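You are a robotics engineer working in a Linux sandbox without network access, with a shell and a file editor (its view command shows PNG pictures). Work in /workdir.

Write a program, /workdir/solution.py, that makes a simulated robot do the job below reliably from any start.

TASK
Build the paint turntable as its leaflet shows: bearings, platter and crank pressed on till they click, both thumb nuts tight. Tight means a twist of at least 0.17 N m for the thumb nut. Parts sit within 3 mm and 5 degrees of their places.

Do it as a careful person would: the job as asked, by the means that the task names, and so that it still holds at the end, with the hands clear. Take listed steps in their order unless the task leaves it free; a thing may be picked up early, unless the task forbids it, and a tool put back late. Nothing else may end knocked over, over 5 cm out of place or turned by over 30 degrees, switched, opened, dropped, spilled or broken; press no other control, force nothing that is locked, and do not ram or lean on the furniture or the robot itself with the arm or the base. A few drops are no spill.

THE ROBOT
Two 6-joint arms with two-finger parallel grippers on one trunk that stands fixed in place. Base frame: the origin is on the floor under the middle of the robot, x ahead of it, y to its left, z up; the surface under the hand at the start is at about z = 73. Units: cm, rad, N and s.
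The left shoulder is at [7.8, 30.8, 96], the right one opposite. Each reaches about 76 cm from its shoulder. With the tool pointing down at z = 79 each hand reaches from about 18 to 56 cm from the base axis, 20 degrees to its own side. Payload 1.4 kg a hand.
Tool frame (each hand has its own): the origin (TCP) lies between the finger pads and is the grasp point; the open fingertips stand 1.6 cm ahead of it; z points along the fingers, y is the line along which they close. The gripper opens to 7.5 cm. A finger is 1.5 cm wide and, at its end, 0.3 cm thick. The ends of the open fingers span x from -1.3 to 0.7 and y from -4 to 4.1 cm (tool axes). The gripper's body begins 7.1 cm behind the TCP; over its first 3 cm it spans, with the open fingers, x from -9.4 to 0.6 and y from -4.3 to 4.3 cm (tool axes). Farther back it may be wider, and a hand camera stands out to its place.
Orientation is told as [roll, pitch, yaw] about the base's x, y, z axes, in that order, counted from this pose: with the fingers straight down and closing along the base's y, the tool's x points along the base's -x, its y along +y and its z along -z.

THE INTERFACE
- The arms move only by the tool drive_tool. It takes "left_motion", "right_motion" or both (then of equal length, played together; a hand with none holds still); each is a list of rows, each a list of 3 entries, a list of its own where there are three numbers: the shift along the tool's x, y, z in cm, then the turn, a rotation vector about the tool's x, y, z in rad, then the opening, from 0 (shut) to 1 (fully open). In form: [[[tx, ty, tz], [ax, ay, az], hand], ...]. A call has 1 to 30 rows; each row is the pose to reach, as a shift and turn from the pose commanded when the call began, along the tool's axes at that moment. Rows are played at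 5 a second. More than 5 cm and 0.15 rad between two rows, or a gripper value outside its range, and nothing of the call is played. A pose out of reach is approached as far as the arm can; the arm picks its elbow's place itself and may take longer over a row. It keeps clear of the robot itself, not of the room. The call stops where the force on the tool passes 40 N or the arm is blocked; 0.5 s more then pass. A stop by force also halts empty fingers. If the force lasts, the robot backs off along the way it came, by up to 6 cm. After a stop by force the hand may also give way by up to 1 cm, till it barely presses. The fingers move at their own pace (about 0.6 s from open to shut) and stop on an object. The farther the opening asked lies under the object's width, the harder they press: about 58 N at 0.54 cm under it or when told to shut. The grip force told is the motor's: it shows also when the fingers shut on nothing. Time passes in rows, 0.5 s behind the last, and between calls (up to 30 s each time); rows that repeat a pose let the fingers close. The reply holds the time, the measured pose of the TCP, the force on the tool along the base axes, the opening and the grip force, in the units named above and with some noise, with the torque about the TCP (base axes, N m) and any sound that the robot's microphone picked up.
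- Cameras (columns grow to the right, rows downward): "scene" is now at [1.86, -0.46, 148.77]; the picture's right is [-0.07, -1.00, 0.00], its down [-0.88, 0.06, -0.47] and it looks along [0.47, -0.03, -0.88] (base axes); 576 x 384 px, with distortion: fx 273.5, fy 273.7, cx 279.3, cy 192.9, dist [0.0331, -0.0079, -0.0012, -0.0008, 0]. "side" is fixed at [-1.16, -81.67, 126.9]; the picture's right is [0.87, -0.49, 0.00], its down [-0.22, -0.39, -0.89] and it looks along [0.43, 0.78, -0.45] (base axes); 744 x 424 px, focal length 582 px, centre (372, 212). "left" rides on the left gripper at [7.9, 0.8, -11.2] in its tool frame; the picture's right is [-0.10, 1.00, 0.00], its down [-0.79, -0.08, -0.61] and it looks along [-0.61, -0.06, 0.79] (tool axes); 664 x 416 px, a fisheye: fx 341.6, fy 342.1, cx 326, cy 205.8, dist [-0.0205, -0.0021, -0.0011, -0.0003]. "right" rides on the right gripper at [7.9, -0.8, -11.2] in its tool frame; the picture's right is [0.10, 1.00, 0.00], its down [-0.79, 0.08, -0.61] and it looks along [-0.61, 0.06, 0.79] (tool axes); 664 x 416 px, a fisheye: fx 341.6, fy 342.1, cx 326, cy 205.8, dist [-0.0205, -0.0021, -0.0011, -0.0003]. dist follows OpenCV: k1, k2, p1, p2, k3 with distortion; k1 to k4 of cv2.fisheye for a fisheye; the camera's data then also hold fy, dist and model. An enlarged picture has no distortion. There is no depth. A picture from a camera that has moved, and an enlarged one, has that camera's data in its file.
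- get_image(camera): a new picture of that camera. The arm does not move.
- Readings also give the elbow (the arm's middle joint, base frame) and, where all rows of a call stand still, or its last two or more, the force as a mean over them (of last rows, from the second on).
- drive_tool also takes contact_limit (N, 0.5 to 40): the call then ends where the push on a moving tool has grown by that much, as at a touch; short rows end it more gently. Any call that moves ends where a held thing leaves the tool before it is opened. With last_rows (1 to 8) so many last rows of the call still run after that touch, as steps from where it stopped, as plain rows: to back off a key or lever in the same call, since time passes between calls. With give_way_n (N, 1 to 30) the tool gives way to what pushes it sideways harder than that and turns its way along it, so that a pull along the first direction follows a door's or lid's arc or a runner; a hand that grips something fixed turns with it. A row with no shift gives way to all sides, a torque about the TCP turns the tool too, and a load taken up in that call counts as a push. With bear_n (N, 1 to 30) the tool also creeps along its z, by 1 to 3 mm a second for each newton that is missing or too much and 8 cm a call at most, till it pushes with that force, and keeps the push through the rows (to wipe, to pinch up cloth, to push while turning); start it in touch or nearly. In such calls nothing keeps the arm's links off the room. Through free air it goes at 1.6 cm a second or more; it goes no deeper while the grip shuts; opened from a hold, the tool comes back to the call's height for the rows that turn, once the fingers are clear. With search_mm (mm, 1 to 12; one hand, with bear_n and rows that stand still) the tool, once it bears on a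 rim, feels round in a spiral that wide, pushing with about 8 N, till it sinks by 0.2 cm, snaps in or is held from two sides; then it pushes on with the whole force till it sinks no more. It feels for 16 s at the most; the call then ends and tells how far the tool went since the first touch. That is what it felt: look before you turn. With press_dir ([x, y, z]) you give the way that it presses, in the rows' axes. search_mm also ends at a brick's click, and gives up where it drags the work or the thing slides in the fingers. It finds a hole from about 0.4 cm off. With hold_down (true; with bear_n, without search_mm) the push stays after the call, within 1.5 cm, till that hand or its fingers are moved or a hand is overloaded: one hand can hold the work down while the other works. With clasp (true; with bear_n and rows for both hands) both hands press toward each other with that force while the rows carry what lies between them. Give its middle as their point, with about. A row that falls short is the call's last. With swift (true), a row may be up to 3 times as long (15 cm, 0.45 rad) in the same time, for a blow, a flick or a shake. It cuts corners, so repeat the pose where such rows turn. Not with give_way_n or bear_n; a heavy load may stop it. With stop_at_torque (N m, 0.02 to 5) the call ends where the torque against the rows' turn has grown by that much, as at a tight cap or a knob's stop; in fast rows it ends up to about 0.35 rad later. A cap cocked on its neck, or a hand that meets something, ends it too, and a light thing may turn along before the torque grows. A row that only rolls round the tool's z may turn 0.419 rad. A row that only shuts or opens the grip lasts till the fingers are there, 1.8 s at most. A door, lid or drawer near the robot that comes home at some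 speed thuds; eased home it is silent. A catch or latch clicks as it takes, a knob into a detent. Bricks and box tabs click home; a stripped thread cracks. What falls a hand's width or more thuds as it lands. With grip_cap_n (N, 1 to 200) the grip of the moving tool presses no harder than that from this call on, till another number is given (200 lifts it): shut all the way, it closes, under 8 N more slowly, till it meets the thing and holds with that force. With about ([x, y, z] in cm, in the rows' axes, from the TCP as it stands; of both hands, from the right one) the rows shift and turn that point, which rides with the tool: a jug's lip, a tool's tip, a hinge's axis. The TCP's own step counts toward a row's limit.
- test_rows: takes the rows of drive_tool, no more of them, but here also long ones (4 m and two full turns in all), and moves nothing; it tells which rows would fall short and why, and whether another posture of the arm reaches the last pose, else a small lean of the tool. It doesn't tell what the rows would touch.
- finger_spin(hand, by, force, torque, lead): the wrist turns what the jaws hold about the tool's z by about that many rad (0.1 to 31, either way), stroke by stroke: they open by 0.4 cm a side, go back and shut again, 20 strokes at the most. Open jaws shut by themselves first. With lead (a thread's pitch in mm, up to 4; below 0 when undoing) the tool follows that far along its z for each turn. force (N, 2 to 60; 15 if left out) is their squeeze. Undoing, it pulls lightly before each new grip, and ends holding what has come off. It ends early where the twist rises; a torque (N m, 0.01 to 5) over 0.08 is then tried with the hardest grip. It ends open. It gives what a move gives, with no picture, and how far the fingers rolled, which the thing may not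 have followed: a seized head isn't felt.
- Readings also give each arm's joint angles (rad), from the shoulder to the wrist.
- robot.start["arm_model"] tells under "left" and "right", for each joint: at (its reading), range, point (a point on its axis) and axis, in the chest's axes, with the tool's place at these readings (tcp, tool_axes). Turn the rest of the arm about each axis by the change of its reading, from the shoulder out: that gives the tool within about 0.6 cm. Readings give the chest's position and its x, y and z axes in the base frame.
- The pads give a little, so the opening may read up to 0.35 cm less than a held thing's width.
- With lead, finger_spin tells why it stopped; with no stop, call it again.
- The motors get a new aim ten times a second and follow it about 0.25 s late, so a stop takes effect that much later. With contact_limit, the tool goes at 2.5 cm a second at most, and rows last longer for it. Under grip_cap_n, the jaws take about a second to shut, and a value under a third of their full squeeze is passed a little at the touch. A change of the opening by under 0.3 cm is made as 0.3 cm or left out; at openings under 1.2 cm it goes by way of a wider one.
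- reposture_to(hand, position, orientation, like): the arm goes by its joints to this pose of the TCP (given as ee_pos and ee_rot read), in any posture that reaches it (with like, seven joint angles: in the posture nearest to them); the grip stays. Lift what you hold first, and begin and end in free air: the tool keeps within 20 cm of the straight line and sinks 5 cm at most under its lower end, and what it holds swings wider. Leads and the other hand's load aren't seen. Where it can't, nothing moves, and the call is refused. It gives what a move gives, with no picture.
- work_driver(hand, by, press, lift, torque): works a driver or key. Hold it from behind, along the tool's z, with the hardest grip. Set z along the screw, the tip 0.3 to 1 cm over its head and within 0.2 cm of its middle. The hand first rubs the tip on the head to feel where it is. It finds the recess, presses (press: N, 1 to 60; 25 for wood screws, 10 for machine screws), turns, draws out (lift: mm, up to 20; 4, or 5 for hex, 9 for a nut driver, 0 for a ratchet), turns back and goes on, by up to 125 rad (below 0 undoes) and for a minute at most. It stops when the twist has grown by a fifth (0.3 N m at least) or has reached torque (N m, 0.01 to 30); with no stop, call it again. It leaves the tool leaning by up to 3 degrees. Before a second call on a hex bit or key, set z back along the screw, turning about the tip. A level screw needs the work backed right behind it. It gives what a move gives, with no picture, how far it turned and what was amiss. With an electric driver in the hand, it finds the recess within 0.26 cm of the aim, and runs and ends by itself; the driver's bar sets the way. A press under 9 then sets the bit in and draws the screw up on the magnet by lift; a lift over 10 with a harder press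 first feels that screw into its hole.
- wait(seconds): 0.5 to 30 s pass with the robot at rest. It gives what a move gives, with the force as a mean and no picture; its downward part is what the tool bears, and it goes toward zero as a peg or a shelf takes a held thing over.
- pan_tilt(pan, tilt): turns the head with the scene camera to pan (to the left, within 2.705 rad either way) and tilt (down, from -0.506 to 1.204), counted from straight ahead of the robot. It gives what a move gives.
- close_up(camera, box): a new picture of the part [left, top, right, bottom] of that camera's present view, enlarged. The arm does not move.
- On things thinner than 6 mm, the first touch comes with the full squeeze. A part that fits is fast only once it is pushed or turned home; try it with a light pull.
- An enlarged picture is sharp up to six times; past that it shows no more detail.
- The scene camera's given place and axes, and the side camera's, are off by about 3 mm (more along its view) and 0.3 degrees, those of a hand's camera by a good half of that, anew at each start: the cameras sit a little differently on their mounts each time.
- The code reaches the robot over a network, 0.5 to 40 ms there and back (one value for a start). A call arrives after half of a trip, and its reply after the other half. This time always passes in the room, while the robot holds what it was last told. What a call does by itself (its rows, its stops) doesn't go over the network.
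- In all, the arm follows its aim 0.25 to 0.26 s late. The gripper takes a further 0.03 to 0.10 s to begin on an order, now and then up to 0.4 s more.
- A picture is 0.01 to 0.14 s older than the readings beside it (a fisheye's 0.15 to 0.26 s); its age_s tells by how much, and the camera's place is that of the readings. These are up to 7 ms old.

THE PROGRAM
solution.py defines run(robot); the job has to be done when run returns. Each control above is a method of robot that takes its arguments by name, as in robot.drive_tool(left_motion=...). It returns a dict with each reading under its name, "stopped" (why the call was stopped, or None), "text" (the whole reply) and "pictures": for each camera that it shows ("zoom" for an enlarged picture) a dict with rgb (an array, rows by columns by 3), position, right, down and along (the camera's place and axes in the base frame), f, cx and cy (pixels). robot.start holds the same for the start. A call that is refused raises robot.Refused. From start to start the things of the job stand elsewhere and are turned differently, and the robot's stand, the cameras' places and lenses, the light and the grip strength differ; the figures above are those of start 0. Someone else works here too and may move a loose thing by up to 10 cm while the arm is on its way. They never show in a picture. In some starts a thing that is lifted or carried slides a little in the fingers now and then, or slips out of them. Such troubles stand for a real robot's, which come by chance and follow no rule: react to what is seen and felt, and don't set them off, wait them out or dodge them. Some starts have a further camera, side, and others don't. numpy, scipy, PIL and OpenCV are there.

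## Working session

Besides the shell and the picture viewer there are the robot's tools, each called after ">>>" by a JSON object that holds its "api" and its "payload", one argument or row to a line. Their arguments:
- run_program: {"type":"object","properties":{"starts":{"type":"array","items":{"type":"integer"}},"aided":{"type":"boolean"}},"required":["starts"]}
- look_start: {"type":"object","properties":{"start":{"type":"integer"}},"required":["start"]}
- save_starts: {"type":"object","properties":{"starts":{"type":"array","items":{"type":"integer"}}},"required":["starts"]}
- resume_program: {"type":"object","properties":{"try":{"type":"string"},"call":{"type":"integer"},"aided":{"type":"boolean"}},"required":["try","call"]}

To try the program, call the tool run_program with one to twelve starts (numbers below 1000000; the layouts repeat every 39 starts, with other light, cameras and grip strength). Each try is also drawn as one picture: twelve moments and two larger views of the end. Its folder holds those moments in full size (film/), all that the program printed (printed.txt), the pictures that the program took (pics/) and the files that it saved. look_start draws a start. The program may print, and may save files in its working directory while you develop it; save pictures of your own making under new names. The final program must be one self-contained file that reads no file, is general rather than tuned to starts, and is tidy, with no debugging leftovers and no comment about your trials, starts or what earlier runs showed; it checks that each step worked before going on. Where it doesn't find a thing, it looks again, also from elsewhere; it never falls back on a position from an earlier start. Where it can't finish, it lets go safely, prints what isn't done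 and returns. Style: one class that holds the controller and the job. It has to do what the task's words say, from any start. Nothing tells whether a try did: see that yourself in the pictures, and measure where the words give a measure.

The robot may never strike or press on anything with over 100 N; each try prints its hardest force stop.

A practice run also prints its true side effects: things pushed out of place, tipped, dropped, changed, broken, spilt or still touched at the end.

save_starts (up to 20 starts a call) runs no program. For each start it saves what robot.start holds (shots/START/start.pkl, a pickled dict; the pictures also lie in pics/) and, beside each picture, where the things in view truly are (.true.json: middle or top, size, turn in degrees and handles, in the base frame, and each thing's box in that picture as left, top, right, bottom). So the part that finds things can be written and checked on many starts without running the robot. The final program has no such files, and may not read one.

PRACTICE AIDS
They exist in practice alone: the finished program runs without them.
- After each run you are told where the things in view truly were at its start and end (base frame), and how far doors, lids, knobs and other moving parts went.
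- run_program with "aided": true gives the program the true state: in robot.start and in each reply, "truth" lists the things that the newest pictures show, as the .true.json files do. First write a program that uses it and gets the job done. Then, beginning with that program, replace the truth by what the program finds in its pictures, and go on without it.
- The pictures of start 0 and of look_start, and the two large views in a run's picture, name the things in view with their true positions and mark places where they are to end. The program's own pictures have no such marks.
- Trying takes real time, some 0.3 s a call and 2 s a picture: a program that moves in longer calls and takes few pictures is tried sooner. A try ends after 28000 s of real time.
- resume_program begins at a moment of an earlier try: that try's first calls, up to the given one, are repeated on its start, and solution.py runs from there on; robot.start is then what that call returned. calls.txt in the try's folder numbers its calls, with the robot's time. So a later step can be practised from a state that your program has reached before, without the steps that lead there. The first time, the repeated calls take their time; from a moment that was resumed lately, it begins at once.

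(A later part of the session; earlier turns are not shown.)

```bash
cd /workdir; cat src/40_planning.py src/50_control.py
```

```text
# ---------------------------------------------------------------- room for the hand

MARGINS = np.array([0, 0.25, 0.5, 0.75, 1.0, 1.5, 2.0, 3.0])
HOVER = 5.5
TILTS = np.array([-25, -16, -8, 0, 8, 16, 24, 32, 40, 46]) * DEG
TIPS = np.array([[x, y, 1.6] for x in (-0.55, 0.62) for y in (-0.5, 0.5)])


def solids_of(parts):
    return [(part.place, part.kind.bulk) for part in parts]


def raised(heights, things):
    """A height map with the (pose, pieces) of things added."""
    heights = heights.copy()
    for place, pieces in things:
        for piece in pieces:
            corners = apply(place, piece)
            cells = cv2.convexHull(np.round((corners[:, 1::-1] - GRID_ORIGIN[::-1]) / CELL * 16).astype(np.int32))
            mask = cv2.fillConvexPoly(np.zeros(GRID_SHAPE, np.uint8), cells, 1, cv2.LINE_8, 4) > 0
            heights[mask] = np.maximum(heights[mask], corners[:, 2].max() - TABLE)
    return heights


def widened(heights):
    """A height map grown by each of the margins; the bare table does not count."""
    heights = np.where(heights > 0, heights, -9).astype(np.float32)
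    return np.dstack([cv2.dilate(heights, disc(margin / CELL)) for margin in MARGINS])


def gaps(obstacles, tools, points):
    """For each tool pose, the distance of each of the hand's points from the obstacles, and its height."""
    points = carried(tools, points)
    heights = points[..., 2] - TABLE
    rows, columns = cell_of(points)
    near = heights < obstacles[rows, columns, -1] + MARGINS[-1]
    above = np.maximum(heights[near][:, None] - obstacles[rows[near], columns[near]], 0)
    distances = np.full(heights.shape, MARGINS[-1])
    distances[near] = np.minimum(np.hypot(above, MARGINS).min(1), MARGINS[-1])
    return distances, heights


def out_of_sight(obstacles, point, eyes):
    """For each of the eyes, whether something on the table hides a point from it."""
    rays = point + np.linspace(0.12, 0.8, 24)[:, None, None] * (eyes - point)
    return (obstacles[(*cell_of(rays), 0)] > rays[..., 2] - TABLE).any(0)


def in_front(thing, point, eye):
    """Whether a thing lies on the eye's side of a point."""
    corners = thing.kind.corners
    nearest = np.clip(apply(inv(thing.place), point), corners.min(0), corners.max(0))
    return (apply(thing.place, 0.95 * nearest + 0.05 * thing.kind.middle) - point) @ (eye - point) > 0


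def platform_gaps(arm, angles, points):
    """For each set of readings, how much more room the hand has from the robot's platform than the robot demands."""
    beyond = (carried(forward(arm, angles)[0], points) - arm.origin)[..., ::2] - PLATFORM_EDGE
    distances = norm(np.maximum(beyond, 0), axis=2) + np.minimum(beyond.max(2), 0)
    return (distances - np.where(points[:, 0] > 2, 1.1, 1.7)).min(1) - arm.berth


def off_table(tools, width, part=None):
    """Tool poses raised as far as needed to keep the fingertips off the table, whose height a part on it tells best."""
    table = min(apply(part.place, part.kind.corners)[:, 2].min(), TABLE + 0.3) if part else TABLE
    tools = np.array(tools).reshape(-1, 4, 4)
    lowest = (tools[:, 2, :3] @ (TIPS * [1, width, 1]).T).min(1) + tools[:, 2, 3]
    tools[:, 2, 3] += np.maximum(table + 0.22 - lowest, 0)
    return tools


def rate(arm, tools, opening, obstacles):
    """The cost of each tool pose (infinite if the arm can't take it and rise from it) and its joint angles."""
    costs, angles = np.full(len(tools), np.inf), np.zeros((len(tools), 6))
    wrists = tools[:, :3, 3] - 24 * tools[:, :3, 2] - 4.4 * tools[:, :3, 0]
    chosen = np.flatnonzero((tools[:, 2, 2] < -0.3) & (norm(wrists[:, :2] - arm.points[0, :2], axis=1) < 58))
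    if len(chosen):
        angles[chosen], room = solve_joints(arm, tools[chosen], offset=arm.offset)
        chosen, room = chosen[room > 0.05], room[room > 0.05]
    if len(chosen):
        above, room_above = solve_joints(arm, pose(HOVER * UP) @ tools[chosen], angles[chosen], arm.offset)
        points = hand_points(opening)
        spare = np.minimum(*(platform_gaps(arm, each, points[points[:, 2] < -2]) for each in (angles[chosen], above)))
        room = np.minimum(room, room_above + 0.03)
        distances, heights = gaps(obstacles, tools[chosen], points)
        distances = np.where(points[:, 2] < 0.6, np.minimum(distances, np.maximum(heights, 0)), distances)
        nearest = distances.min(1)
        costs[chosen] = (0.5 * np.exp(-distances / 0.22).sum(1) + 6 * np.exp(-nearest / 0.3) + 40 * (nearest < 0.1)
                         + 4 * np.exp(-room / 0.08) + 4 * np.exp((0.5 - above[:, 2]) / 0.2) + 5 * np.exp(-spare / 0.6)
                         + np.where((room > 0.05) & (spare > -0.2), 0, np.inf))
    return costs, angles


def cramped(costs, reach):
    """For the costs of a full circle of headings, the worst within so many places to either side."""
    return np.minimum(np.max([np.roll(costs, k, -1) for k in range(-reach, reach + 1)], 0), 60)


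def grip_pose(kind, place, heading, tilt):
    """The tool's pose in a part's frame, with the pads on the part and the fingertips no lower than it allows."""
    drop = max((TIPS - PAD) @ [np.sin(tilt), 0, np.cos(tilt)])
    return tool_pose((place, 0, kind.hold.floor + drop), heading, tilt) @ pose(-PAD)


def upright_tilt(grips):
    """The tool's tilt at which a part that has this pose in the tool's frame stands most upright."""
    return np.arctan2(-grips[..., 0, 2], -grips[..., 2, 2])


def least_lean(grips):
    """The least lean with which a part in this grip can be set down on the table."""
    tilts = np.clip(upright_tilt(grips), -24 * DEG, 42 * DEG)
    return np.arccos(np.clip(-grips[..., 0, 2] * np.sin(tilts) - grips[..., 2, 2] * np.cos(tilts), -1, 1))


def overturned(part):
    return lean(part.place) > part.kind.hold.settles + 5 * DEG


def upside_down(part):
    return lean(part.place) > 150 * DEG


def opening_for(width):
    return min(width + 1.8, 7.5)


def standing_grips(part):
    """Groups of (tool poses, width, opening, cost) for the grips in which a part is put on its seat.

    If there is room, the fingers open wider than a gear's teeth, so that they cannot tip it over.
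    """
    kind, width = part.kind, part.kind.hold.width
    holds = np.array([grip_pose(kind, place, heading, tilt) for place in kind.hold.places
                      for heading in kind.hold.headings or np.arange(24) * 15 * DEG for tilt in TILTS])
    tools = (part.place if kind.hold.headings else swung(part.place)) @ holds
    openings = [(opening_for(2 * kind.corners[:, 0].max() - 0.5), 0), (opening_for(width), 5)] if kind in GEARS \
        else [(opening_for(width), 0)]
    return [] if overturned(part) else [(tools, width, opening, cost) for opening, cost in openings]


def lying_grips(part):
    """Groups of (tool poses, width, opening, cost) for grips across a part that does not stand."""
    kind, axes, rolls = part.kind, part.place[:3, :3].T, [0]
    if lean(part.place) < 12 * DEG:
        return []
    if kind is CRANK:
        spans = [([axes[axis]], middle, width) for axis, middle, width in CRANK_SPANS if abs(axes[axis, 2]) < 0.3]
    elif kind is COVER:
        spans = [([line], (0, 0, 0.4), width) for line, width in zip(axes[1:], (3.2, 0.8)) if abs(line[2]) < 0.3]
    else:
        radii = norm(kind.corners[:, :2], axis=1)
        lines = ring(1, 0, corners=24)[:12] if abs(axes[2, 2]) > 0.98 else [np.cross(UP, axes[2])]
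        spans = [(lines, (0, 0, kind.corners[radii > radii.max() - 0.02, 2].mean()), 2 * radii.max())]
        rolls = [0] if len(lines) > 1 else [0, -0.2, 0.2, -0.4, 0.4]
    return [(np.array([pose(apply(part.place, middle), roll * axes[2])
                       @ tool_pose((0, 0, 0), np.arctan2(line[1], line[0]) + side, tilt) @ pose(0.2 * UP - PAD)
                       for line in lines for side in (-np.pi / 2, np.pi / 2) for tilt in np.arange(-28, 57, 4) * DEG]),
             width, opening_for(width), 8 * abs(roll) + 8 * (kind is CRANK and width < 1.5))
            for lines, middle, width in spans for roll in rolls]


def runs_into(part, tools, opening):
    """For each tool pose, whether the open fingers would run into the part that they are to take."""
    points = hand_points(opening)
    points = points[points[:, 2] > -2.5]
    points = np.hstack([carried(inv(part.place) @ lifted(tools, height), points) for height in (0, 0.7)])
    faces = [ConvexHull(piece).equations for piece in part.kind.bulk]
    return np.any([((points @ each[:, :3].T + each[:, 3]).max(2) < 0.15).any(1) for each in faces], 0)


def moved_with(kind, tool, old, new):
    """A tool pose that follows a part from its old pose to its new one, but not a round part's turn about its axis."""
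    if kind.hold.headings:
        return new @ inv(old) @ tool
    return pose(new[:3, 3], np.cross(old[:3, 2], new[:3, 2])) @ pose(-old[:3, 3]) @ tool


def squared(kind, grip, pivot):
    """A part's pose in the tool's frame once the pads have centred its pivot and turned it flat against them."""
    if kind.hold.headings:
        across = grip[:3, np.abs(grip[1, :3]).argmax()]
        across = across * np.sign(across[1])
    else:
        across, pivot = np.array([0, 1, 0]) - grip[1, 2] * grip[:3, 2], pivot * UP
    pivot = apply(grip, pivot)
    return pose(pivot * [1, 0, 1], np.cross(across / norm(across), [0, 1, 0])) @ pose(-pivot) @ grip


def sits(step, local):
    """Whether a part with this pose on the base is at its place, or started there if it has yet to be driven home."""
    allowance = step.entry - step.seat[2, 3] - 0.1 if step.kind in (NUT, *CLICKING) else 0.25
    return local is not None and abs(local[2, 3] - step.seat[2, 3]) < allowance and lean(local) < 0.1


def tight(twists):
    """Whether these readings of a nut's twist, good to about 0.06 N m each, bear out the 0.17 N m that is asked."""
    second, highest = sorted([0, 0, *twists])[-2:]
    return highest > 0.27 or second > 0.2


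HEAD_POSES = 2 * [(-0.12, 1.04), (-0.12, 1.12), (0.1, 1.0), (-0.3, 1.0), (-0.12, 0.96)]
CROWDED = 45  # a grip that costs more would touch something
STROKE_STEP, STROKE_OPENING = 7.5 * DEG, 3.8
# How much the shoulder lifts and the elbow folds halfway through a journey, from no detour to the widest.
ARCHES = [(0, 0), (0.06, 0), (0.12, 0.03), (0.2, 0.05), (0.2, 0.2), (0.1, -0.15), (0.32, 0.1), (0.1, -0.3), (0.45, 0.3)]
THREADED = 1.5  # turns after which a nut cannot be lifted off
PROOFS = 2  # in so many separate grips a nut has to show its twist


class Setback(Exception):
    """A step did not work and may be tried again."""


class Builder:
    """Controls both arms and carries out the job."""

    def __init__(self, robot):
        self.robot, self.step = robot, None
        self.clicked, self.owed = False, 0  # whether the present step has had its click, and how many are still due
        self.troubles = (Setback, robot.Refused, ValueError, cv2.error)
        self.arms = [make_arm(name, robot.start) for name in ('right', 'left')]
        self.take_readings(robot.start)
        self.lenses = robot.start['pictures']
        for arm in self.arms:
            arm.mount = inv(self.tool_of(arm)) @ camera_of(self.lenses[arm.name])
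        self.base, self.parts, self.fixtures = None, [], []
        self.tried, self.absent = [], []  # in the present step: the grips tried, and the parts that were not found
        self.clutter, self.bare = np.zeros(GRID_SHAPE), None
        self.steps = [SimpleNamespace(kind=kind, seat=pose((x, 0, z)), entry=entry, part=None, done=False,
                                      doubted=False, turns=0.0, idle=[], twists=[], proofs=0)
                      for kind, x, z, entry in LEAFLET]

    # ------------------------------------------------------------ moving

    def listen(self, reply):
        """Counts the clicks; a push fit that pops out has to click once more."""
        self.clicked |= 'snap' in reply['text']
        self.owed += reply['text'].count('pop') - reply['text'].count('snap')

    def take_readings(self, reply):
        """Notes a reply's sounds and readings; the tool's pose gives the joint angles finer than they are read."""
        self.reply = reply
        self.listen(reply)
        for arm in self.arms:
            turn = Rotation.from_euler('xyz', reply[arm.name + '_ee_rot']) * Rotation.from_rotvec((0, np.pi, 0))
            tool = pose(reply[arm.name + '_ee_pos'] + arm.origin, turn.as_rotvec())
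            arm.read = solve_joints(arm, tool, np.array(reply[arm.name + '_joint angles'])[JOINTS])[0][0]
            arm.width = reply[arm.name + '_grip_width']

    def tool_of(self, arm):
        """Where the tool truly is, by the readings and the calibration."""
        return forward(arm, arm.read + arm.offset)[0]

    def speeds_of(self, arm, point):
        """How a point that rides with the tool shifts and turns with each joint."""
        tool, jacobian = forward(arm, arm.read + arm.offset)
        jacobian[:3] += np.cross(jacobian[3:], point - tool[:3, 3], axis=0)
        return jacobian

    def play(self, arm, aims, opening=None, squeeze=FULL_GRIP):
        """Commands the joint angles of each row in turn."""
        if opening is not None:
            arm.opening = float(np.clip(opening, 0, 7.5))
        options, arm.squeeze = {} if squeeze == arm.squeeze else {'grip_cap_n': squeeze}, squeeze
        for first in range(0, len(aims), 30):
            chunk = np.clip(aims[first:first + 30], *arm.stops.T)
            steps = [twist(step) for step in inv(forward(arm, arm.aim)[0]) @ forward(arm, chunk)[0]]
            rows = [[step[:3].tolist(), step[3:].tolist(), arm.opening / 7.5] for step in steps]
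            self.take_readings(self.robot.drive_tool(**{arm.name + '_motion': rows}, **options))
            if self.reply['stopped'] or 'out of reach' in self.reply['text']:
                arm.aim = arm.read.copy()
                arm.berth = min(arm.berth + 0.4 * ("robot's body" in self.reply['text']), 1.6)
                raise Setback(f"the {arm.name} arm stopped: {self.reply['stopped'] or 'out of reach'}")
            arm.aim = chunk[-1]

    def paced(self, arm, aims, speed):
        """Rows from the present aim through these aims, easing in and out, with the tool no faster than speed."""
        aims = np.array([arm.aim, *aims])
        tools = forward(arm, aims)[0]
        shifts = norm(np.diff(tools[:, :3, 3], axis=0), axis=1)
        turns = Rotation.from_matrix(tools[1:, :3, :3] @ tools[:-1, :3, :3].transpose(0, 2, 1)).magnitude()
        swings = np.abs(np.diff(aims, axis=0))[:, :5].max(1)
        cost = np.max([shifts / (0.2 * speed), turns / 0.125, swings / (0.009 * speed)], 0)
        cost = np.r_[0, np.cumsum(cost + 1e-9)]
        count = int(cost[-1] + 1) + (cost[-1] > 1.5)
        steps = np.minimum(1, np.minimum(np.arange(1, count + 1), np.arange(count, 0, -1)) / 2)
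        marks = np.cumsum(steps) / steps.sum() * cost[-1]
        return list(np.array([np.interp(marks, cost, joint) for joint in aims.T]).T)

    def follow(self, arm, path, speed, opening=None, free=True):
        """Takes the joints along a path, aiming ahead by what friction and sag hold back, and learns these if free."""
        way = np.sign(np.gradient(path, axis=0)) * (np.ptp(path, axis=0) > 0.15 * DEG)
        aims = path + arm.sag + way * arm.friction
        self.play(arm, self.paced(arm, aims, speed) + [aims[-1]], opening)
        if free:
            miss = np.clip(path[-1] - arm.read, -DEG, DEG) * (np.abs(path[-1] - path[len(path) // 2]) > 0.5 * DEG)
            arm.sag += 0.4 * miss
            arm.friction += 0.12 * miss * way[-1]

    def path_through(self, arm, tools):
        """Joint readings that take the tool from where it is through these poses, or as near to them as it gets."""
        path, room = solve_joints(arm, tools, arm.read, arm.offset)
        path[0] = arm.read
        for k in np.flatnonzero(room[1:] < -0.02) + 1:
            path[k] = nearest_joints(arm, tools[k], path[k - 1])
        return path

    def glide(self, arm, tool, speed=8.0, opening=None, free=True):
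        """Moves the tool along a straight line."""
        self.follow(arm, self.path_through(arm, between(self.tool_of(arm), tool, 7)), speed, opening, free)

    def rise(self, arm, height=HOVER, speed=10.0):
        self.glide(arm, lifted(self.tool_of(arm), height), speed, free=False)

    def settle(self, arm):
        """Waits till the arm stands still."""
        for _ in range(4):
            before = self.tool_of(arm)
            self.take_readings(self.robot.wait(seconds=0.5))
            if norm((self.tool_of(arm) - before)[:3, 3]) < 0.1:
                return

    def relax(self, arm, opening=None, rows=1):
        """Aims at where the arm is, so that it presses on nothing."""
        self.play(arm, self.paced(arm, [arm.read + arm.sag], 12) + [arm.read + arm.sag] * rows, opening)

    def anchor(self, arm):
        """Makes the robot's aim known again after a stop, by sending the arm to where it is."""
        self.settle(arm)
        arm.aim = arm.read.copy()
        self.take_readings(self.robot.reposture_to(
            hand=arm.name, position=self.reply[arm.name + '_ee_pos'], orientation=self.reply[arm.name + '_ee_rot'],
            like=self.reply[arm.name + '_joint angles']))

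    def heights(self, without=None):
        """The height map of all that stands on the table."""
        absent = [without] + [arm.held for arm in self.arms]
        things = [part for part in [self.base, *self.parts] if all(part is not other for other in absent)]
        return raised(self.clutter, solids_of(things) + self.fixtures)

    def obstacles(self, without=None):
        return widened(self.heights(without))

    def parked(self, arm):
        return np.abs(arm.read - PARK).max() < 0.1

    def park(self, arms):
        for arm in arms:
            if not self.parked(arm):
                self.travel(arm, PARK)

    def travel(self, arm, goal, opening=None):
        """Goes by the joints to a pose, arching over what stands in between; the other arm makes room first."""
        if goal is not PARK:
            self.park([other for other in self.arms if other is not arm])
        if opening and opening < arm.width - 0.5:
            self.play(arm, [arm.aim], opening)
        shares = np.linspace(0, 1, 31)[:, None]
        path = straight = arm.read + shares * (goal - arm.read)
        if self.bare is not None:
            points, obstacles, best = hand_points(opening or arm.width), self.obstacles(), -np.inf
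            if arm.held:
                points = np.vstack([points, apply(arm.grip, skin(arm.held.kind.bulk, 1.0))])
            for lift, fold in ARCHES:
                arch = straight + np.sin(np.pi * shares) ** 0.6 * [0, -lift, fold, 0, 0, 0]
                distances, heights = gaps(obstacles, forward(arm, arch + arm.offset)[0], points)
                room = np.minimum(np.minimum(distances, heights - 1).min(1), 1 + 2 * platform_gaps(arm, arch, points))
                wanted = np.minimum(2.5, np.minimum(room[0] + 8 * shares, room[-1] + 8 - 8 * shares)[:, 0])
                spare = (room - wanted)[1:-1].min()
                if spare > best + 0.05:
                    path, best = arch, spare
                if spare > -0.1:
                    break
        self.follow(arm, path, 20, opening)

    def hover(self, arm, tool, height, guess=None, opening=None):
        """Travels to so high above a tool pose."""
        self.travel(arm, solve_joints(arm, lifted(tool, height), guess, arm.offset)[0][0], opening)

    def nudge(self, arm, point, target, turn=None, lever=1, tolerance=0.03):
        """Brings a point of the tool over a target by pulses of the wrist, which friction turns into fine steps.

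        Over means on the arc along which the shoulder alone lowers it. turn is a wanted turn about the vertical,
        which counts as a shift at the end of lever.
        """
        first, joints = self.tool_of(arm), [3, 4] if turn is None else [3, 4, 5]
        wanted = before = None
        for _ in range(8):
            tool = self.tool_of(arm)
            now = apply(tool, point)
            speeds = self.speeds_of(arm, now)
            onto_level = np.c_[np.eye(2), -speeds[:2, 1] / speeds[2, 1]]
            error, effect = onto_level @ (target - now), onto_level @ speeds[:3, joints]
            if turn is not None:
                error = np.r_[error, lever * (turn - twist(tool @ inv(first))[5])]
                effect = np.vstack([effect, lever * speeds[5, joints]])
            if wanted is not None:
                gone = np.linalg.solve(effect, before - error)
                arm.breakaway[joints] += np.clip(np.sign(wanted) * (wanted - gone), -0.15 * DEG, 0.15 * DEG)
                arm.breakaway = np.clip(arm.breakaway, arm.friction, arm.friction + 1.2 * DEG)
            if norm(error) < tolerance:
                return
            wanted, before = np.linalg.solve(effect, error), error
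            wanted *= np.abs(wanted) * norm(effect, axis=0) > 0.4 * tolerance
            pulse, centre = np.zeros(6), arm.read + arm.sag
            pulse[joints] = np.sign(wanted) * (arm.breakaway[joints] + np.minimum(np.abs(wanted) / 0.45, 2.2 * DEG))
            lead_in = self.paced(arm, [centre], 12) if np.abs(arm.aim - centre)[:3].max() > 0.4 * DEG else []
            self.play(arm, lead_in + [centre + pulse, centre + np.pad(wanted, (3, 3 - len(joints)))])

    def pushing(self, arm, point, force):
        """The aim with which the arm, staying where it is, pushes down at a point with this force."""
        deflection = -force * self.speeds_of(arm, point)[2] / STIFFNESS
        return arm.read + arm.sag + deflection + np.clip(deflection, -arm.friction, arm.friction)

    def lower(self, arm, depth, force=0.0):
        """Lowers the tool by the shoulder alone, which leaves the wrist as it was set. Going up, it learns the sag."""
        speed = self.speeds_of(arm, self.tool_of(arm)[:3, 3])[2, 1]
        aim, goal = arm.read + arm.sag, arm.read[1] - depth / speed
        slack = (1 if depth >= 0 else -1) * abs(speed) * arm.friction[1]
        aim[1] -= (depth + slack) / speed + force * speed / STIFFNESS[1]
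        self.play(arm, self.paced(arm, [aim], 3) + [aim])
        if depth < 0:
            arm.sag[1] += 0.7 * np.clip(goal - arm.read[1], -DEG, DEG)
```

```bash
cd /workdir; cat src/55_looking.py src/60_handling.py
```

```text
    # ------------------------------------------------------------ looking

    def look(self, arm, point, radius):
        """An enlarged picture from the hand's camera of what lies within radius of a point."""
        self.settle(arm)
        lens, camera = self.lenses[arm.name], self.tool_of(arm) @ arm.mount
        ray = apply(inv(camera), point)
        middle = [lens['cx'], lens['cy']] + lens['f'] * np.arctan2(norm(ray[:2]), ray[2]) * ray[:2] / norm(ray[:2])
        size = np.array(lens['rgb'].shape[1::-1])
        half = int(np.clip(lens['f'] * np.arctan2(radius, norm(ray)), 56, 195))
        middle = np.clip(middle, half, size - half).astype(int)
        reply = self.robot.close_up(camera=arm.name, box=[int(edge) for edge in (*(middle - half), *(middle + half))])
        self.listen(reply)
        return make_view(reply['pictures']['zoom'], camera)

    def own_fingers(self, arm):
        return [(self.tool_of(arm), fingers(arm.width) + PALM[:1])]

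    def fitted(self, *kinds):
        return [part for part in self.parts if part.seat is not None and part.kind in (kinds or KIT)]

    def loose(self, *kinds):
        return [part for part in self.parts if part.seat is None and part.kind in (kinds or KIT)]

    def assembly(self, gears=(), without=None):
        """The patches of the base and of what is fitted to it, each with what may hide it; of the gears only these."""
        covered = self.fitted(COVER)
        shown = [(part, each) for part in self.fitted(BEARING, SLEEVE, NUT) + list(gears)
                 for each in part.kind.patches[:2]]
        if covered:
            shown.append((covered[0], COVER.patches[0]))
            shown += [(gear, SHAFT_ENDS[GEARS.index(gear.kind)]) for gear in self.fitted(*GEARS)]
        areas = [(part, [apply(part.seat, piece) for piece in each.pieces], each.tone)
                 for part, each in shown if part is not without]
        areas += [(None, each.pieces, each.tone) for each in BASE.patches[:2]]
        for x, post in zip(STUDS, POSTS):
            sleeved = any(sleeve.seat[0, 3] == x for sleeve in self.fitted(SLEEVE))
            areas.append((POSTS, [np.maximum(post, [-np.inf, -np.inf, 2.8 if covered else 2 * sleeved])], ANY))
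        solids = [(part, apply(part.seat, piece)) for part in self.fitted() for piece in part.kind.bulk]
        solids += [(POSTS, post) for post in POSTS]
        patches = []
        for owner, pieces, tone in areas:
            height = np.vstack(pieces)[:, 2].min() + (0.1 if owner is None else 0.9)
            higher = [solid for part, solid in solids if part is not owner and solid[:, 2].max() > height]
            patches.append(patch(pieces, tone, higher))
        return patches

    def set_base(self, place):
        self.base.place = level(place)
        self.base.place[2, 3] = TABLE + 1.6
        for part in self.fitted():
            part.place = self.base.place @ part.seat

    def scene_view(self, pan, tilt):
        """A sharp picture of the table from the head, with both arms out of the way."""
        self.park(self.arms)
        self.take_readings(self.robot.pan_tilt(pan=pan, tilt=tilt))
        x, y = int(self.lenses['scene']['cx']), int(self.lenses['scene']['cy'])
        boxes = [[x + left, y + top, x + left + 150, y + top + 100] for top in (-97, -3) for left in (-210, -75, 60)]
        return mosaic([self.robot.close_up(camera='scene', box=box)['pictures']['zoom'] for box in boxes])

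    def missing(self):
        """The parts of the kit whose places are not known."""
        wanted = list(KIT)
        for part in [self.base] * bool(self.base) + self.parts:
            wanted.remove(part.kind)
        return wanted

    def collect(self, view, tones, on_base=False, decoys=()):
        """Adds the missing parts that a view shows on the table, or on the base as well; decoys are passed over."""
        work = [part for part in [self.base, *self.fitted()] if part]
        known = solids_of([*decoys, *self.loose()])
        known += solids_of(self.fitted(*self.missing())) + [(self.base.place, POSTS)] if on_base else solids_of(work)
        barred = (self.clutter >= WALL) | areas_over(self.clutter >= 3, 60)
        ground = raised(WALL * barred, self.fixtures + solids_of(work) * on_base)
        for part in find_kit(view, tones, self.missing(), known, ground, 0 if self.fixtures else 1.2):
            if part.kind is BASE:
                self.base = part
                self.set_base(part.place)
            else:
                self.parts.append(part)

    def survey(self, head=HEAD_POSES[0]):
        """Finds the base, the loose parts and the clutter anew."""
        view = self.scene_view(*head)
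        tones = against_table(view)
        if self.base:
            turns = [self.base.place @ spin(turn) for turn in np.arange(-10, 11) * 3 * DEG]
            match = fit(view, turns, self.assembly(), 11, [1, 1, 0.1, 0.003, 0.003, 0.04])
            moved = norm(apply(match.place, PLATE[0]) - apply(self.base.place, PLATE[0]), axis=1).max()
            if match.score > BASE.least and moved > 1.2:
                self.set_base(match.place)
        self.parts = self.fitted()
        decoys = [part for k, part in enumerate(self.absent)
                  if sum(norm((part.place - other.place)[:2, 3]) < 1 for other in self.absent[:k]) > 1]
        self.collect(view, tones, decoys=decoys)
        if not self.base:
            raise Setback('the base is not in sight')
        self.clutter, self.bare = clutter_map(view, tones, solids_of([self.base, *self.parts]))

    def view_from_above(self, arm, centre, swing=0.0, tip=0.0):
        """Takes the hand's camera to where it overlooks a point. Returns whether the arm can do that."""
        bearing, ray = np.arctan2(*(centre - arm.points[0])[1::-1]), np.array([-np.sin(0.35), 0, np.cos(0.35)])
        choices = np.array([(distance, tilt, share) for distance in (25, 29, 34, 40, 48)
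                            for tilt in np.arange(6) * 0.15 for share in (1, 0.6, 0.3)])
        tools = np.array([tool_pose(centre, bearing + swing * share, tilt) @ pose(-arm.mount[:3, 3] - distance * ray)
                          for distance, tilt, share in choices])
        angles, room = solve_joints(arm, tools, offset=arm.offset)
        distances, heights = gaps(self.obstacles(), tools, hand_points(7.5))
        costs = choices[:, 0] / 10 + 2 * np.abs(choices[:, 1] - tip) - 2 * choices[:, 2]
        costs[(room < 0.1) | (heights.min(1) < 8.5) | (distances.min(1) < 3)] = np.inf
        costs[platform_gaps(arm, angles, hand_points(7.5)) < 1] = np.inf
        if np.isfinite(costs.min()):
            self.travel(arm, angles[costs.argmin()], 7.5)
        return np.isfinite(costs.min())

    def calibrate(self, arm):
        """Finds the camera's seat from the fingers, and the joints' offsets from several views of the base."""
        prior, seen = self.base.place, []
        for swing, tip in ((0, 0), (-0.8, 0.15), (0, 0.55), (0.8, 0.15)):
            if not self.view_from_above(arm, prior[:3, 3], swing, tip):
                continue
            if not seen:
                view, tool = self.look(arm, self.tool_of(arm)[:3, 3], 5.5), self.tool_of(arm)
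                match = fit(view, [tool], [patch(fingers(arm.width), DARK)], 0.6, [0.2, 0.2, 0.2, 0.003, 0.003, 0.003])
                if match.score > 0.35:
                    arm.mount = inv(match.place) @ tool @ arm.mount
            view = self.look(arm, prior[:3, 3], 14)
            turns = (0,) if seen else (0, -0.05, 0.05, -0.1, 0.1)
            match = fit(view, [self.base.place @ spin(turn) for turn in turns], self.assembly(), 4,
                        [2, 2, 2, 0.06, 0.06, 0.06], self.own_fingers(arm))
            if match.score > 0.29:
                seen.append((arm.read.copy(), inv(self.tool_of(arm)) @ match.place))
                arm.offset, place = joint_offsets(arm, seen, prior)
                self.set_base(place)
        if len(seen) < 2:
            raise Setback(f'the {arm.name} camera does not find the base')
        arm.origin += prior[:3, 3] - place[:3, 3]
        self.set_base(pose(prior[:3, 3] - place[:3, 3]) @ place)

    # ------------------------------------------------------------ choosing grips

    def nearly_seated(self, step):
        """The lowest pose in which the hand has to have room around a step's part."""
        return lifted(self.base.place @ step.seat, 0.9 if step.kind is BEARING else 0.3)

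    def seating_costs(self, step, arm, grips, obstacles):
        """For each grip, the cost of the best way to hold the part at its seat; a socket wants room to turn."""
        kind, goal = step.kind, self.nearly_seated(step)
        if kind is COVER:
            return rate(arm, goal @ inv(grips), kind.hold.width + 1, obstacles)[0]
        holds = np.array([spin(turn) @ grip_pose(kind, kind.hold.places[0], (kind.hold.headings or [0])[0], tilt)
                          for tilt in TILTS for turn in np.arange(24) * 15 * DEG])
        costs = rate(arm, goal @ holds, kind.hold.width + 1, obstacles)[0].reshape(len(TILTS), -1)
        if kind in KEYED:
            costs += 0.15 * cramped(costs, 1) + 0.1 * cramped(costs, 2)
        return costs.min(1)[np.abs(upright_tilt(grips)[:, None] - TILTS).argmin(1)]

    def grip_costs(self, arm, part, tools, opening, obstacles):
        """What it costs to take a part in each of these tool poses: room, a view of it, and grips that have failed."""
        costs, angles = rate(arm, tools, opening, obstacles)
        middle, eyes = apply(part.place, part.kind.middle), (tools @ arm.mount)[:, :3, 3]
        costs += 0.3 * norm(angles - arm.read, axis=1)
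        costs += 6 * out_of_sight(obstacles, middle, eyes + 1.6 * UP)
        costs += 20 * out_of_sight(obstacles, middle, eyes + HOVER * UP)
        for earlier in self.tried:
            if earlier.part.kind is part.kind and earlier.arm is arm:
                costs += 14 * np.exp(-(((tools - earlier.tool) / [0.8, 0.8, 0.8, 2.5]) ** 2).sum((1, 2)))
        return costs

    def plan(self, part, step=None):
        """The cheapest arm and grip that take a part straight to a step's seat, or else to a spot on the table."""
        best, obstacles = SimpleNamespace(part=part, cost=np.inf), self.obstacles(part)
        groups = standing_grips(part) + ([] if step else lying_grips(part))
        groups += [(tools, width, width + 0.9, extra + 9) for tools, width, opening, extra in groups
                   if opening < width + 2]
        for tools, width, opening, extra in groups:
            grips, wanted, tools = inv(tools) @ part.place, tools, off_table(tools, opening, part)
            extra = extra + (np.maximum((tools - wanted)[:, 2, 3] - 0.3, 0) / 0.15) ** 2
            if part.kind is COVER:
                extra += np.abs(carried(inv(grips), PAD[None])[:, 0, 0])
            if part.kind is CRANK and extra.min() < best.cost:
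                extra += 60 * runs_into(part, tools, opening)
            if step:
                extra += (upright_tilt(grips) / 0.3) ** 2
            else:
                leans = least_lean(grips)
                extra += np.where(leans < part.kind.hold.settles, 10 * leans, 16 + 10 * leans * upside_down(part))
                extra += (np.arccos(-tools[:, 2, 2]) / 0.6) ** 2
            for arm in self.arms:
                if extra.min() > best.cost:
                    break
                costs = extra + self.grip_costs(arm, part, tools, opening, obstacles)
                if step and costs.min() < best.cost:
                    costs += self.seating_costs(step, arm, grips, obstacles)
                k = costs.argmin()
                if costs[k] < best.cost:
                    best = SimpleNamespace(part=part, cost=costs[k], arm=arm, tool=tools[k], width=width,
                                           opening=opening)
        return best

    # ------------------------------------------------------------ picking up and putting down

    def see_part(self, arm, part, reach):
        """Measures a loose part with the hand's camera."""
        kind, middle = part.kind, apply(part.place, part.kind.middle)
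        view = self.look(arm, middle, norm(np.ptp(kind.corners, axis=0)) / 2 + reach)
        guesses = [part.place]
        if kind in GEARS and reach > 1:
            guesses += [part.place @ spin(kind.period * share) for share in (1 / 3, 2 / 3)]
        if kind is NUT and reach > 1:
            guesses.append(part.place @ pose(kind.middle, (np.pi, 0, 0)) @ pose(-kind.middle))
        free = kind in GEARS + [CRANK] or lean(part.place) > 0.1
        spread = [0.7, 0.7, 0.5, 0.1, 0.1, 0.1] if free else [0.7, 0.7, 0.2, 0.02, 0.02, 0.1]
        nearer = [other for other in [self.base, *self.parts]
                  if other is not part and in_front(other, middle, view.camera[:3, 3])]
        blockers = self.own_fingers(arm) + solids_of(nearer)
        match = fit(view, guesses, kind.patches, reach, spread, blockers)
        if match.score < 0.4 and reach > 1 and kind is not COVER:
            floor = apply(part.place, kind.corners)[:, 2].min()
            for turns in attitudes(kind, 0):
                guesses = [resting(view, kind, turn, middle, floor) for turn in turns]
                other = fit(view, guesses, kind.patches, reach, [0.7, 0.7, 0.5, 0.1, 0.1, 0.1], blockers)
                match = other if other.score > max(match.score + 0.08, 0.38) else match
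        if match.score < (0.22 if kind is COVER else 0.3):
            self.absent.append(part)
            raise Setback(f'the {kind.name} is not where it was')
        part.place = match.place

    def see_grip(self, arm, view, slack):
        """Measures how the held part sits in the hand; slack, 1 for a fresh grip, is how much slide to expect."""
        tool, kind = self.tool_of(arm), arm.held.kind
        spread = np.array([0.3, 0.1, 0.3, 0.005, 0.05, 0.01] if kind is COVER else [0.3, 0.3, 0.3, 0.06, 0.06, 0.08])
        match = fit(view, [tool @ arm.grip], kind.patches, 0.4 + 0.6 * slack, slack * spread, self.own_fingers(arm))
        if match.score < 0.8 * arm.clarity:
            guesses = [tool @ pose(PAD, (0, turn, 0)) @ pose(-PAD) @ arm.grip for turn in (0, -0.15, 0.15, -0.3, 0.3)]
            slid = fit(view, guesses, kind.patches, 1.3, 1.5 * spread, self.own_fingers(arm))
            match = slid if slid.score > match.score + 0.04 else match
        if match.score < (0.15 if kind is COVER else 0.2):
            raise Setback(f'the {kind.name} is not seen in the hand')
        arm.grip, arm.clarity = inv(tool) @ match.place, match.score

    def check_hold(self, arm):
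        """Makes sure by the opening that the part is still between the fingers."""
        if abs(arm.width - arm.span) > 0.45:
            raise Setback(f'the {arm.held.kind.name} is not in the fingers')

    def close_in(self, arm, point, leeway):
        """Brings the pads to a point in fine steps; they may end too low by leeway."""
        for _ in range(3):
            miss = point - apply(self.tool_of(arm), PAD)
            if miss[2] < -1:
                raise Setback("something is in the fingers' way")
            if norm(miss[:2]) < 0.12 and -0.12 < miss[2] < leeway:
                return
            self.nudge(arm, PAD, point, tolerance=0.08)
            miss = point - apply(self.tool_of(arm), PAD)
            if not -0.12 < miss[2] < leeway:
                self.lower(arm, -miss[2])

    def pick(self, plan):
        """Takes a part as planned, corrected by what the hand's camera shows on the way.

        Returns False, with the hand empty, if the part turns out to lie another way and needs a new plan.
        """
        arm, part, kind, opening = plan.arm, plan.part, plan.part.kind, plan.opening
        planned, obstacles = part.place, self.obstacles(part)
        self.tried.append(plan)
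        self.hover(arm, plan.tool, HOVER, opening=opening)
        for reach, height in ((2.5, 1.6), (0.6, 0)):
            eye = (self.tool_of(arm) @ arm.mount)[None, :3, 3]
            if height or not out_of_sight(obstacles, apply(part.place, kind.middle), eye)[0]:
                self.see_part(arm, part, reach)
            tool = off_table(moved_with(kind, plan.tool, planned, part.place), opening, part)[0]
            change = inv(planned) @ part.place
            if height and ((norm(twist(change)[3:]) if kind.hold.headings else lean(change)) > 14 * DEG
                           or rate(arm, tool[None], opening, obstacles)[0][0] > plan.cost + 25):
                return False
            if norm((tool - self.tool_of(arm))[:2, 3]) > 0.5:
                self.glide(arm, pose((*(tool - self.tool_of(arm))[:2, 3], 0)) @ self.tool_of(arm))
            self.glide(arm, lifted(tool, height), 5)
        self.close_in(arm, apply(tool, PAD), 0.2 if kind in GEARS else 0.5)
        self.relax(arm, 0, 3)
        if arm.width > plan.width + 0.1:
            self.settle(arm)
        if abs(arm.width - plan.width) > 0.45:
            self.relax(arm, opening, 3)
            raise Setback(f'the fingers miss the {kind.name}')
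        if kind is COVER and not self.fixtures:
            self.fixtures.append((part.place, COVER_REST))
        arm.held, arm.span, arm.clarity = part, plan.width, 0.5
        arm.grip = squared(kind, inv(self.tool_of(arm)) @ part.place, apply(inv(planned) @ plan.tool, PAD))
        self.rise(arm)
        self.check_hold(arm)
        middle = apply(self.tool_of(arm) @ arm.grip, kind.middle)
        self.see_grip(arm, self.look(arm, middle, norm(np.ptp(kind.corners, axis=0)) / 2 + 0.4), 1)
        return True

    def let_go(self, arm):
        self.relax(arm)
        self.relax(arm, arm.width + 1, 2)
        part, arm.held = arm.held, None
        part.place = self.tool_of(arm) @ arm.grip

    def put_down_poses(self, arm, away):
        """Tool poses that set the held part on free spots, and their costs; away rules out the spot that it came from.

        It is set upright if the grip allows that, on its side if it was upside down, and else as it lay. Spots near
        the table's edge cost more, most of all for a gear, which may roll.
        """
        part, kind, tool, heights = arm.held, arm.held.kind, self.tool_of(arm), self.heights()
        taken = raised(np.maximum(heights, ~self.bare), solids_of([part]) * away)
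        room = cv2.distanceTransform((taken == 0).astype(np.uint8), cv2.DIST_L2, 5) * CELL
        spots = GRID[::10, ::10][((room > 2.8) & (np.abs(GRID - [41, -5]) < [20, 40]).all(2))[::10, ::10]]
        spots = spots[np.argsort(norm(spots - (tool + self.base.place)[:2, 3] / 2, axis=1))[:70]]
        tilts = np.unique(np.clip(upright_tilt(arm.grip) / DEG, [-8, -20, -26, -34, -44], [24, 36, 43, 50, 58])) * DEG
        turns = [tool_pose((0, 0, 0), 0, tilt) for tilt in tilts] + [pose(turn=twist(part.place @ inv(arm.grip))[3:])]
        leans = np.array([lean(turn @ arm.grip) for turn in turns])
        tipping = np.where(leans < kind.hold.settles + 2 * DEG, 12 * leans,
                           20 + 40 * np.abs(leans - (88 * DEG if upside_down(part) else lean(part.place))))
        turns = np.array([spin(yaw) @ turn for turn in turns for yaw in np.arange(18) * 20 * DEG])
        tools = np.tile(turns, (len(spots), 1, 1, 1))
        tools[..., :2, 3] = spots[:, None] - (turns @ arm.grip @ pose(kind.middle))[:, :2, 3]
        tools[..., 2, 3] = [TABLE - apply(turn @ arm.grip, kind.corners)[:, 2].min() for turn in turns]
        clear = off_table(tools, arm.span + 1)
        around = room[cell_of(carried(clear, apply(arm.grip, skin(kind.bulk, 1.5))))].min(1)
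        costs = (10 * (clear[:, 2, 3] - tools[..., 2, 3].ravel()) + np.tile(np.repeat(tipping, 18), len(spots))
                 + 8 * np.exp(-around / 1.5) + 0.1 * norm(clear[:, :2, 3] - tool[:2, 3], axis=1))
        chosen = (around > 1) & (costs < 36)
        inland = cv2.distanceTransform(morphed(self.bare, cv2.MORPH_CLOSE, 8).astype(np.uint8), cv2.DIST_L2, 5) * CELL
        costs += (50 if kind in GEARS else 12) * np.exp(-inland[cell_of(clear[:, :3, 3])] / 4)
        return clear[chosen], costs[chosen] + rate(arm, clear[chosen], arm.span + 1, widened(heights))[0]

    def plan_put_down(self, arm, step):
        """The tool's pose that sets the held part down where it is handy for a step, if there is one."""
        kind, tried, best = arm.held.kind, [], (np.inf, None)
        tools, costs = self.put_down_poses(arm, step is None)
        for k in np.argsort(costs):
            if costs[k] > best[0] - 3 or len(tried) > 30 or np.isinf(costs[k]):
                break
            part = SimpleNamespace(kind=kind, place=tools[k] @ arm.grip)
            if not overturned(part):
                part.place = pose((*part.place[:2, 3], TABLE)) @ spin(heading(inv(swung(part.place)) @ part.place))
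            marks = apply(part.place, [[6 * (kind in (COVER, CRANK)), 0, 0], [0, 0, 6]])
            if all(norm(marks - others, axis=1).max() > 5 for others in tried):
                tried.append(marks)
                onward = self.plan(part, None if overturned(part) else step).cost if step else 0
                best = min(best, (costs[k] + min(onward, 100), k))
        if best[1] is None:
            raise Setback(f'there is no room for the {kind.name}')
        return tools[best[1]]

    def put_down(self, arm, step=None):
        """Sets the held part down on the table and lifts the hand off it."""
        tool = self.plan_put_down(arm, step)
        self.hover(arm, tool, 4)
        self.glide(arm, lifted(tool, 0.5), 5)
        self.lower(arm, (self.tool_of(arm) - tool)[2, 3] + 0.2, 1)
        self.let_go(arm)
        self.relax(arm, opening_for(arm.span) + 0.6, 2)
        self.rise(arm, speed=6)

    # ------------------------------------------------------------ getting hold of the next part

    def set_aside(self, parts, step=None):
        """Sets the handiest of these parts down on a free spot, or first a neighbour that leaves no room for the hand.

        Returns the kind of part that was moved, if any.
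        """
        plan = min((self.plan(part) for part in parts), key=lambda plan: plan.cost)
        if plan.cost > CROWDED:
            others = [self.plan(other) for other in self.loose()
                      if other is not plan.part and norm((other.place - plan.part.place)[:2, 3]) < 7]
            others = [other for other in others if other.cost < CROWDED]
            if others:
                plan, step = min(others, key=lambda other: norm((other.part.place - plan.part.place)[:2, 3])), None
        if plan.cost > 2 * CROWDED:
            self.absent.append(plan.part)
            raise Setback(f'the {plan.part.kind.name} is out of reach')
        if not self.pick(plan):
            return None
        self.put_down(plan.arm, step)
        self.survey()
        return plan.part.kind

    def search(self, kind):
        """Looks for a part from above with the hands' cameras, and then under the parts that could hide it."""
        for x, y, radius in ((*self.base.place[:2, 3], 16), (36, -22, 30), (58, -22, 30), (58, 12, 30), (36, 12, 30)):
            arm = self.arms[int(y > 0)]
            if not self.loose(kind) and self.view_from_above(arm, np.array([x, y, TABLE])):
                view = self.look(arm, [x, y, TABLE], radius)
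                for on_base in (False, True):
                    self.collect(view, against_table(view), on_base)
        moved = []
        while not self.loose(kind):
            parts = [part for part in self.loose(*GEARS, PLATTER)
                     if part.kind not in moved and self.clutter[cell_of(part.place[:3, 3])] == 0]
            if not parts or len(moved) > 6:
                raise Setback(f'no {kind.name} is in sight')
            moved.append(self.set_aside([part for part in parts if part.kind in GEARS] or parts))

    def fetch(self, step):
        """Takes a part for a step in a grip that reaches its seat, and returns the arm that has it."""
        for attempt in range(7):
            if not self.loose(step.kind):
                self.search(step.kind)
            plan = min((self.plan(part, step) for part in self.loose(step.kind)), key=lambda plan: plan.cost)
            awkward = step.kind is PLATTER and (plan.cost > 15 or lean(plan.tool) < 152 * DEG)
            if plan.cost > 30 or awkward and not attempt:
                self.set_aside(self.loose(step.kind), step)
            elif self.pick(plan):
                return plan.arm
        raise Setback(f'no grip takes the {step.kind.name} to its place')
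```

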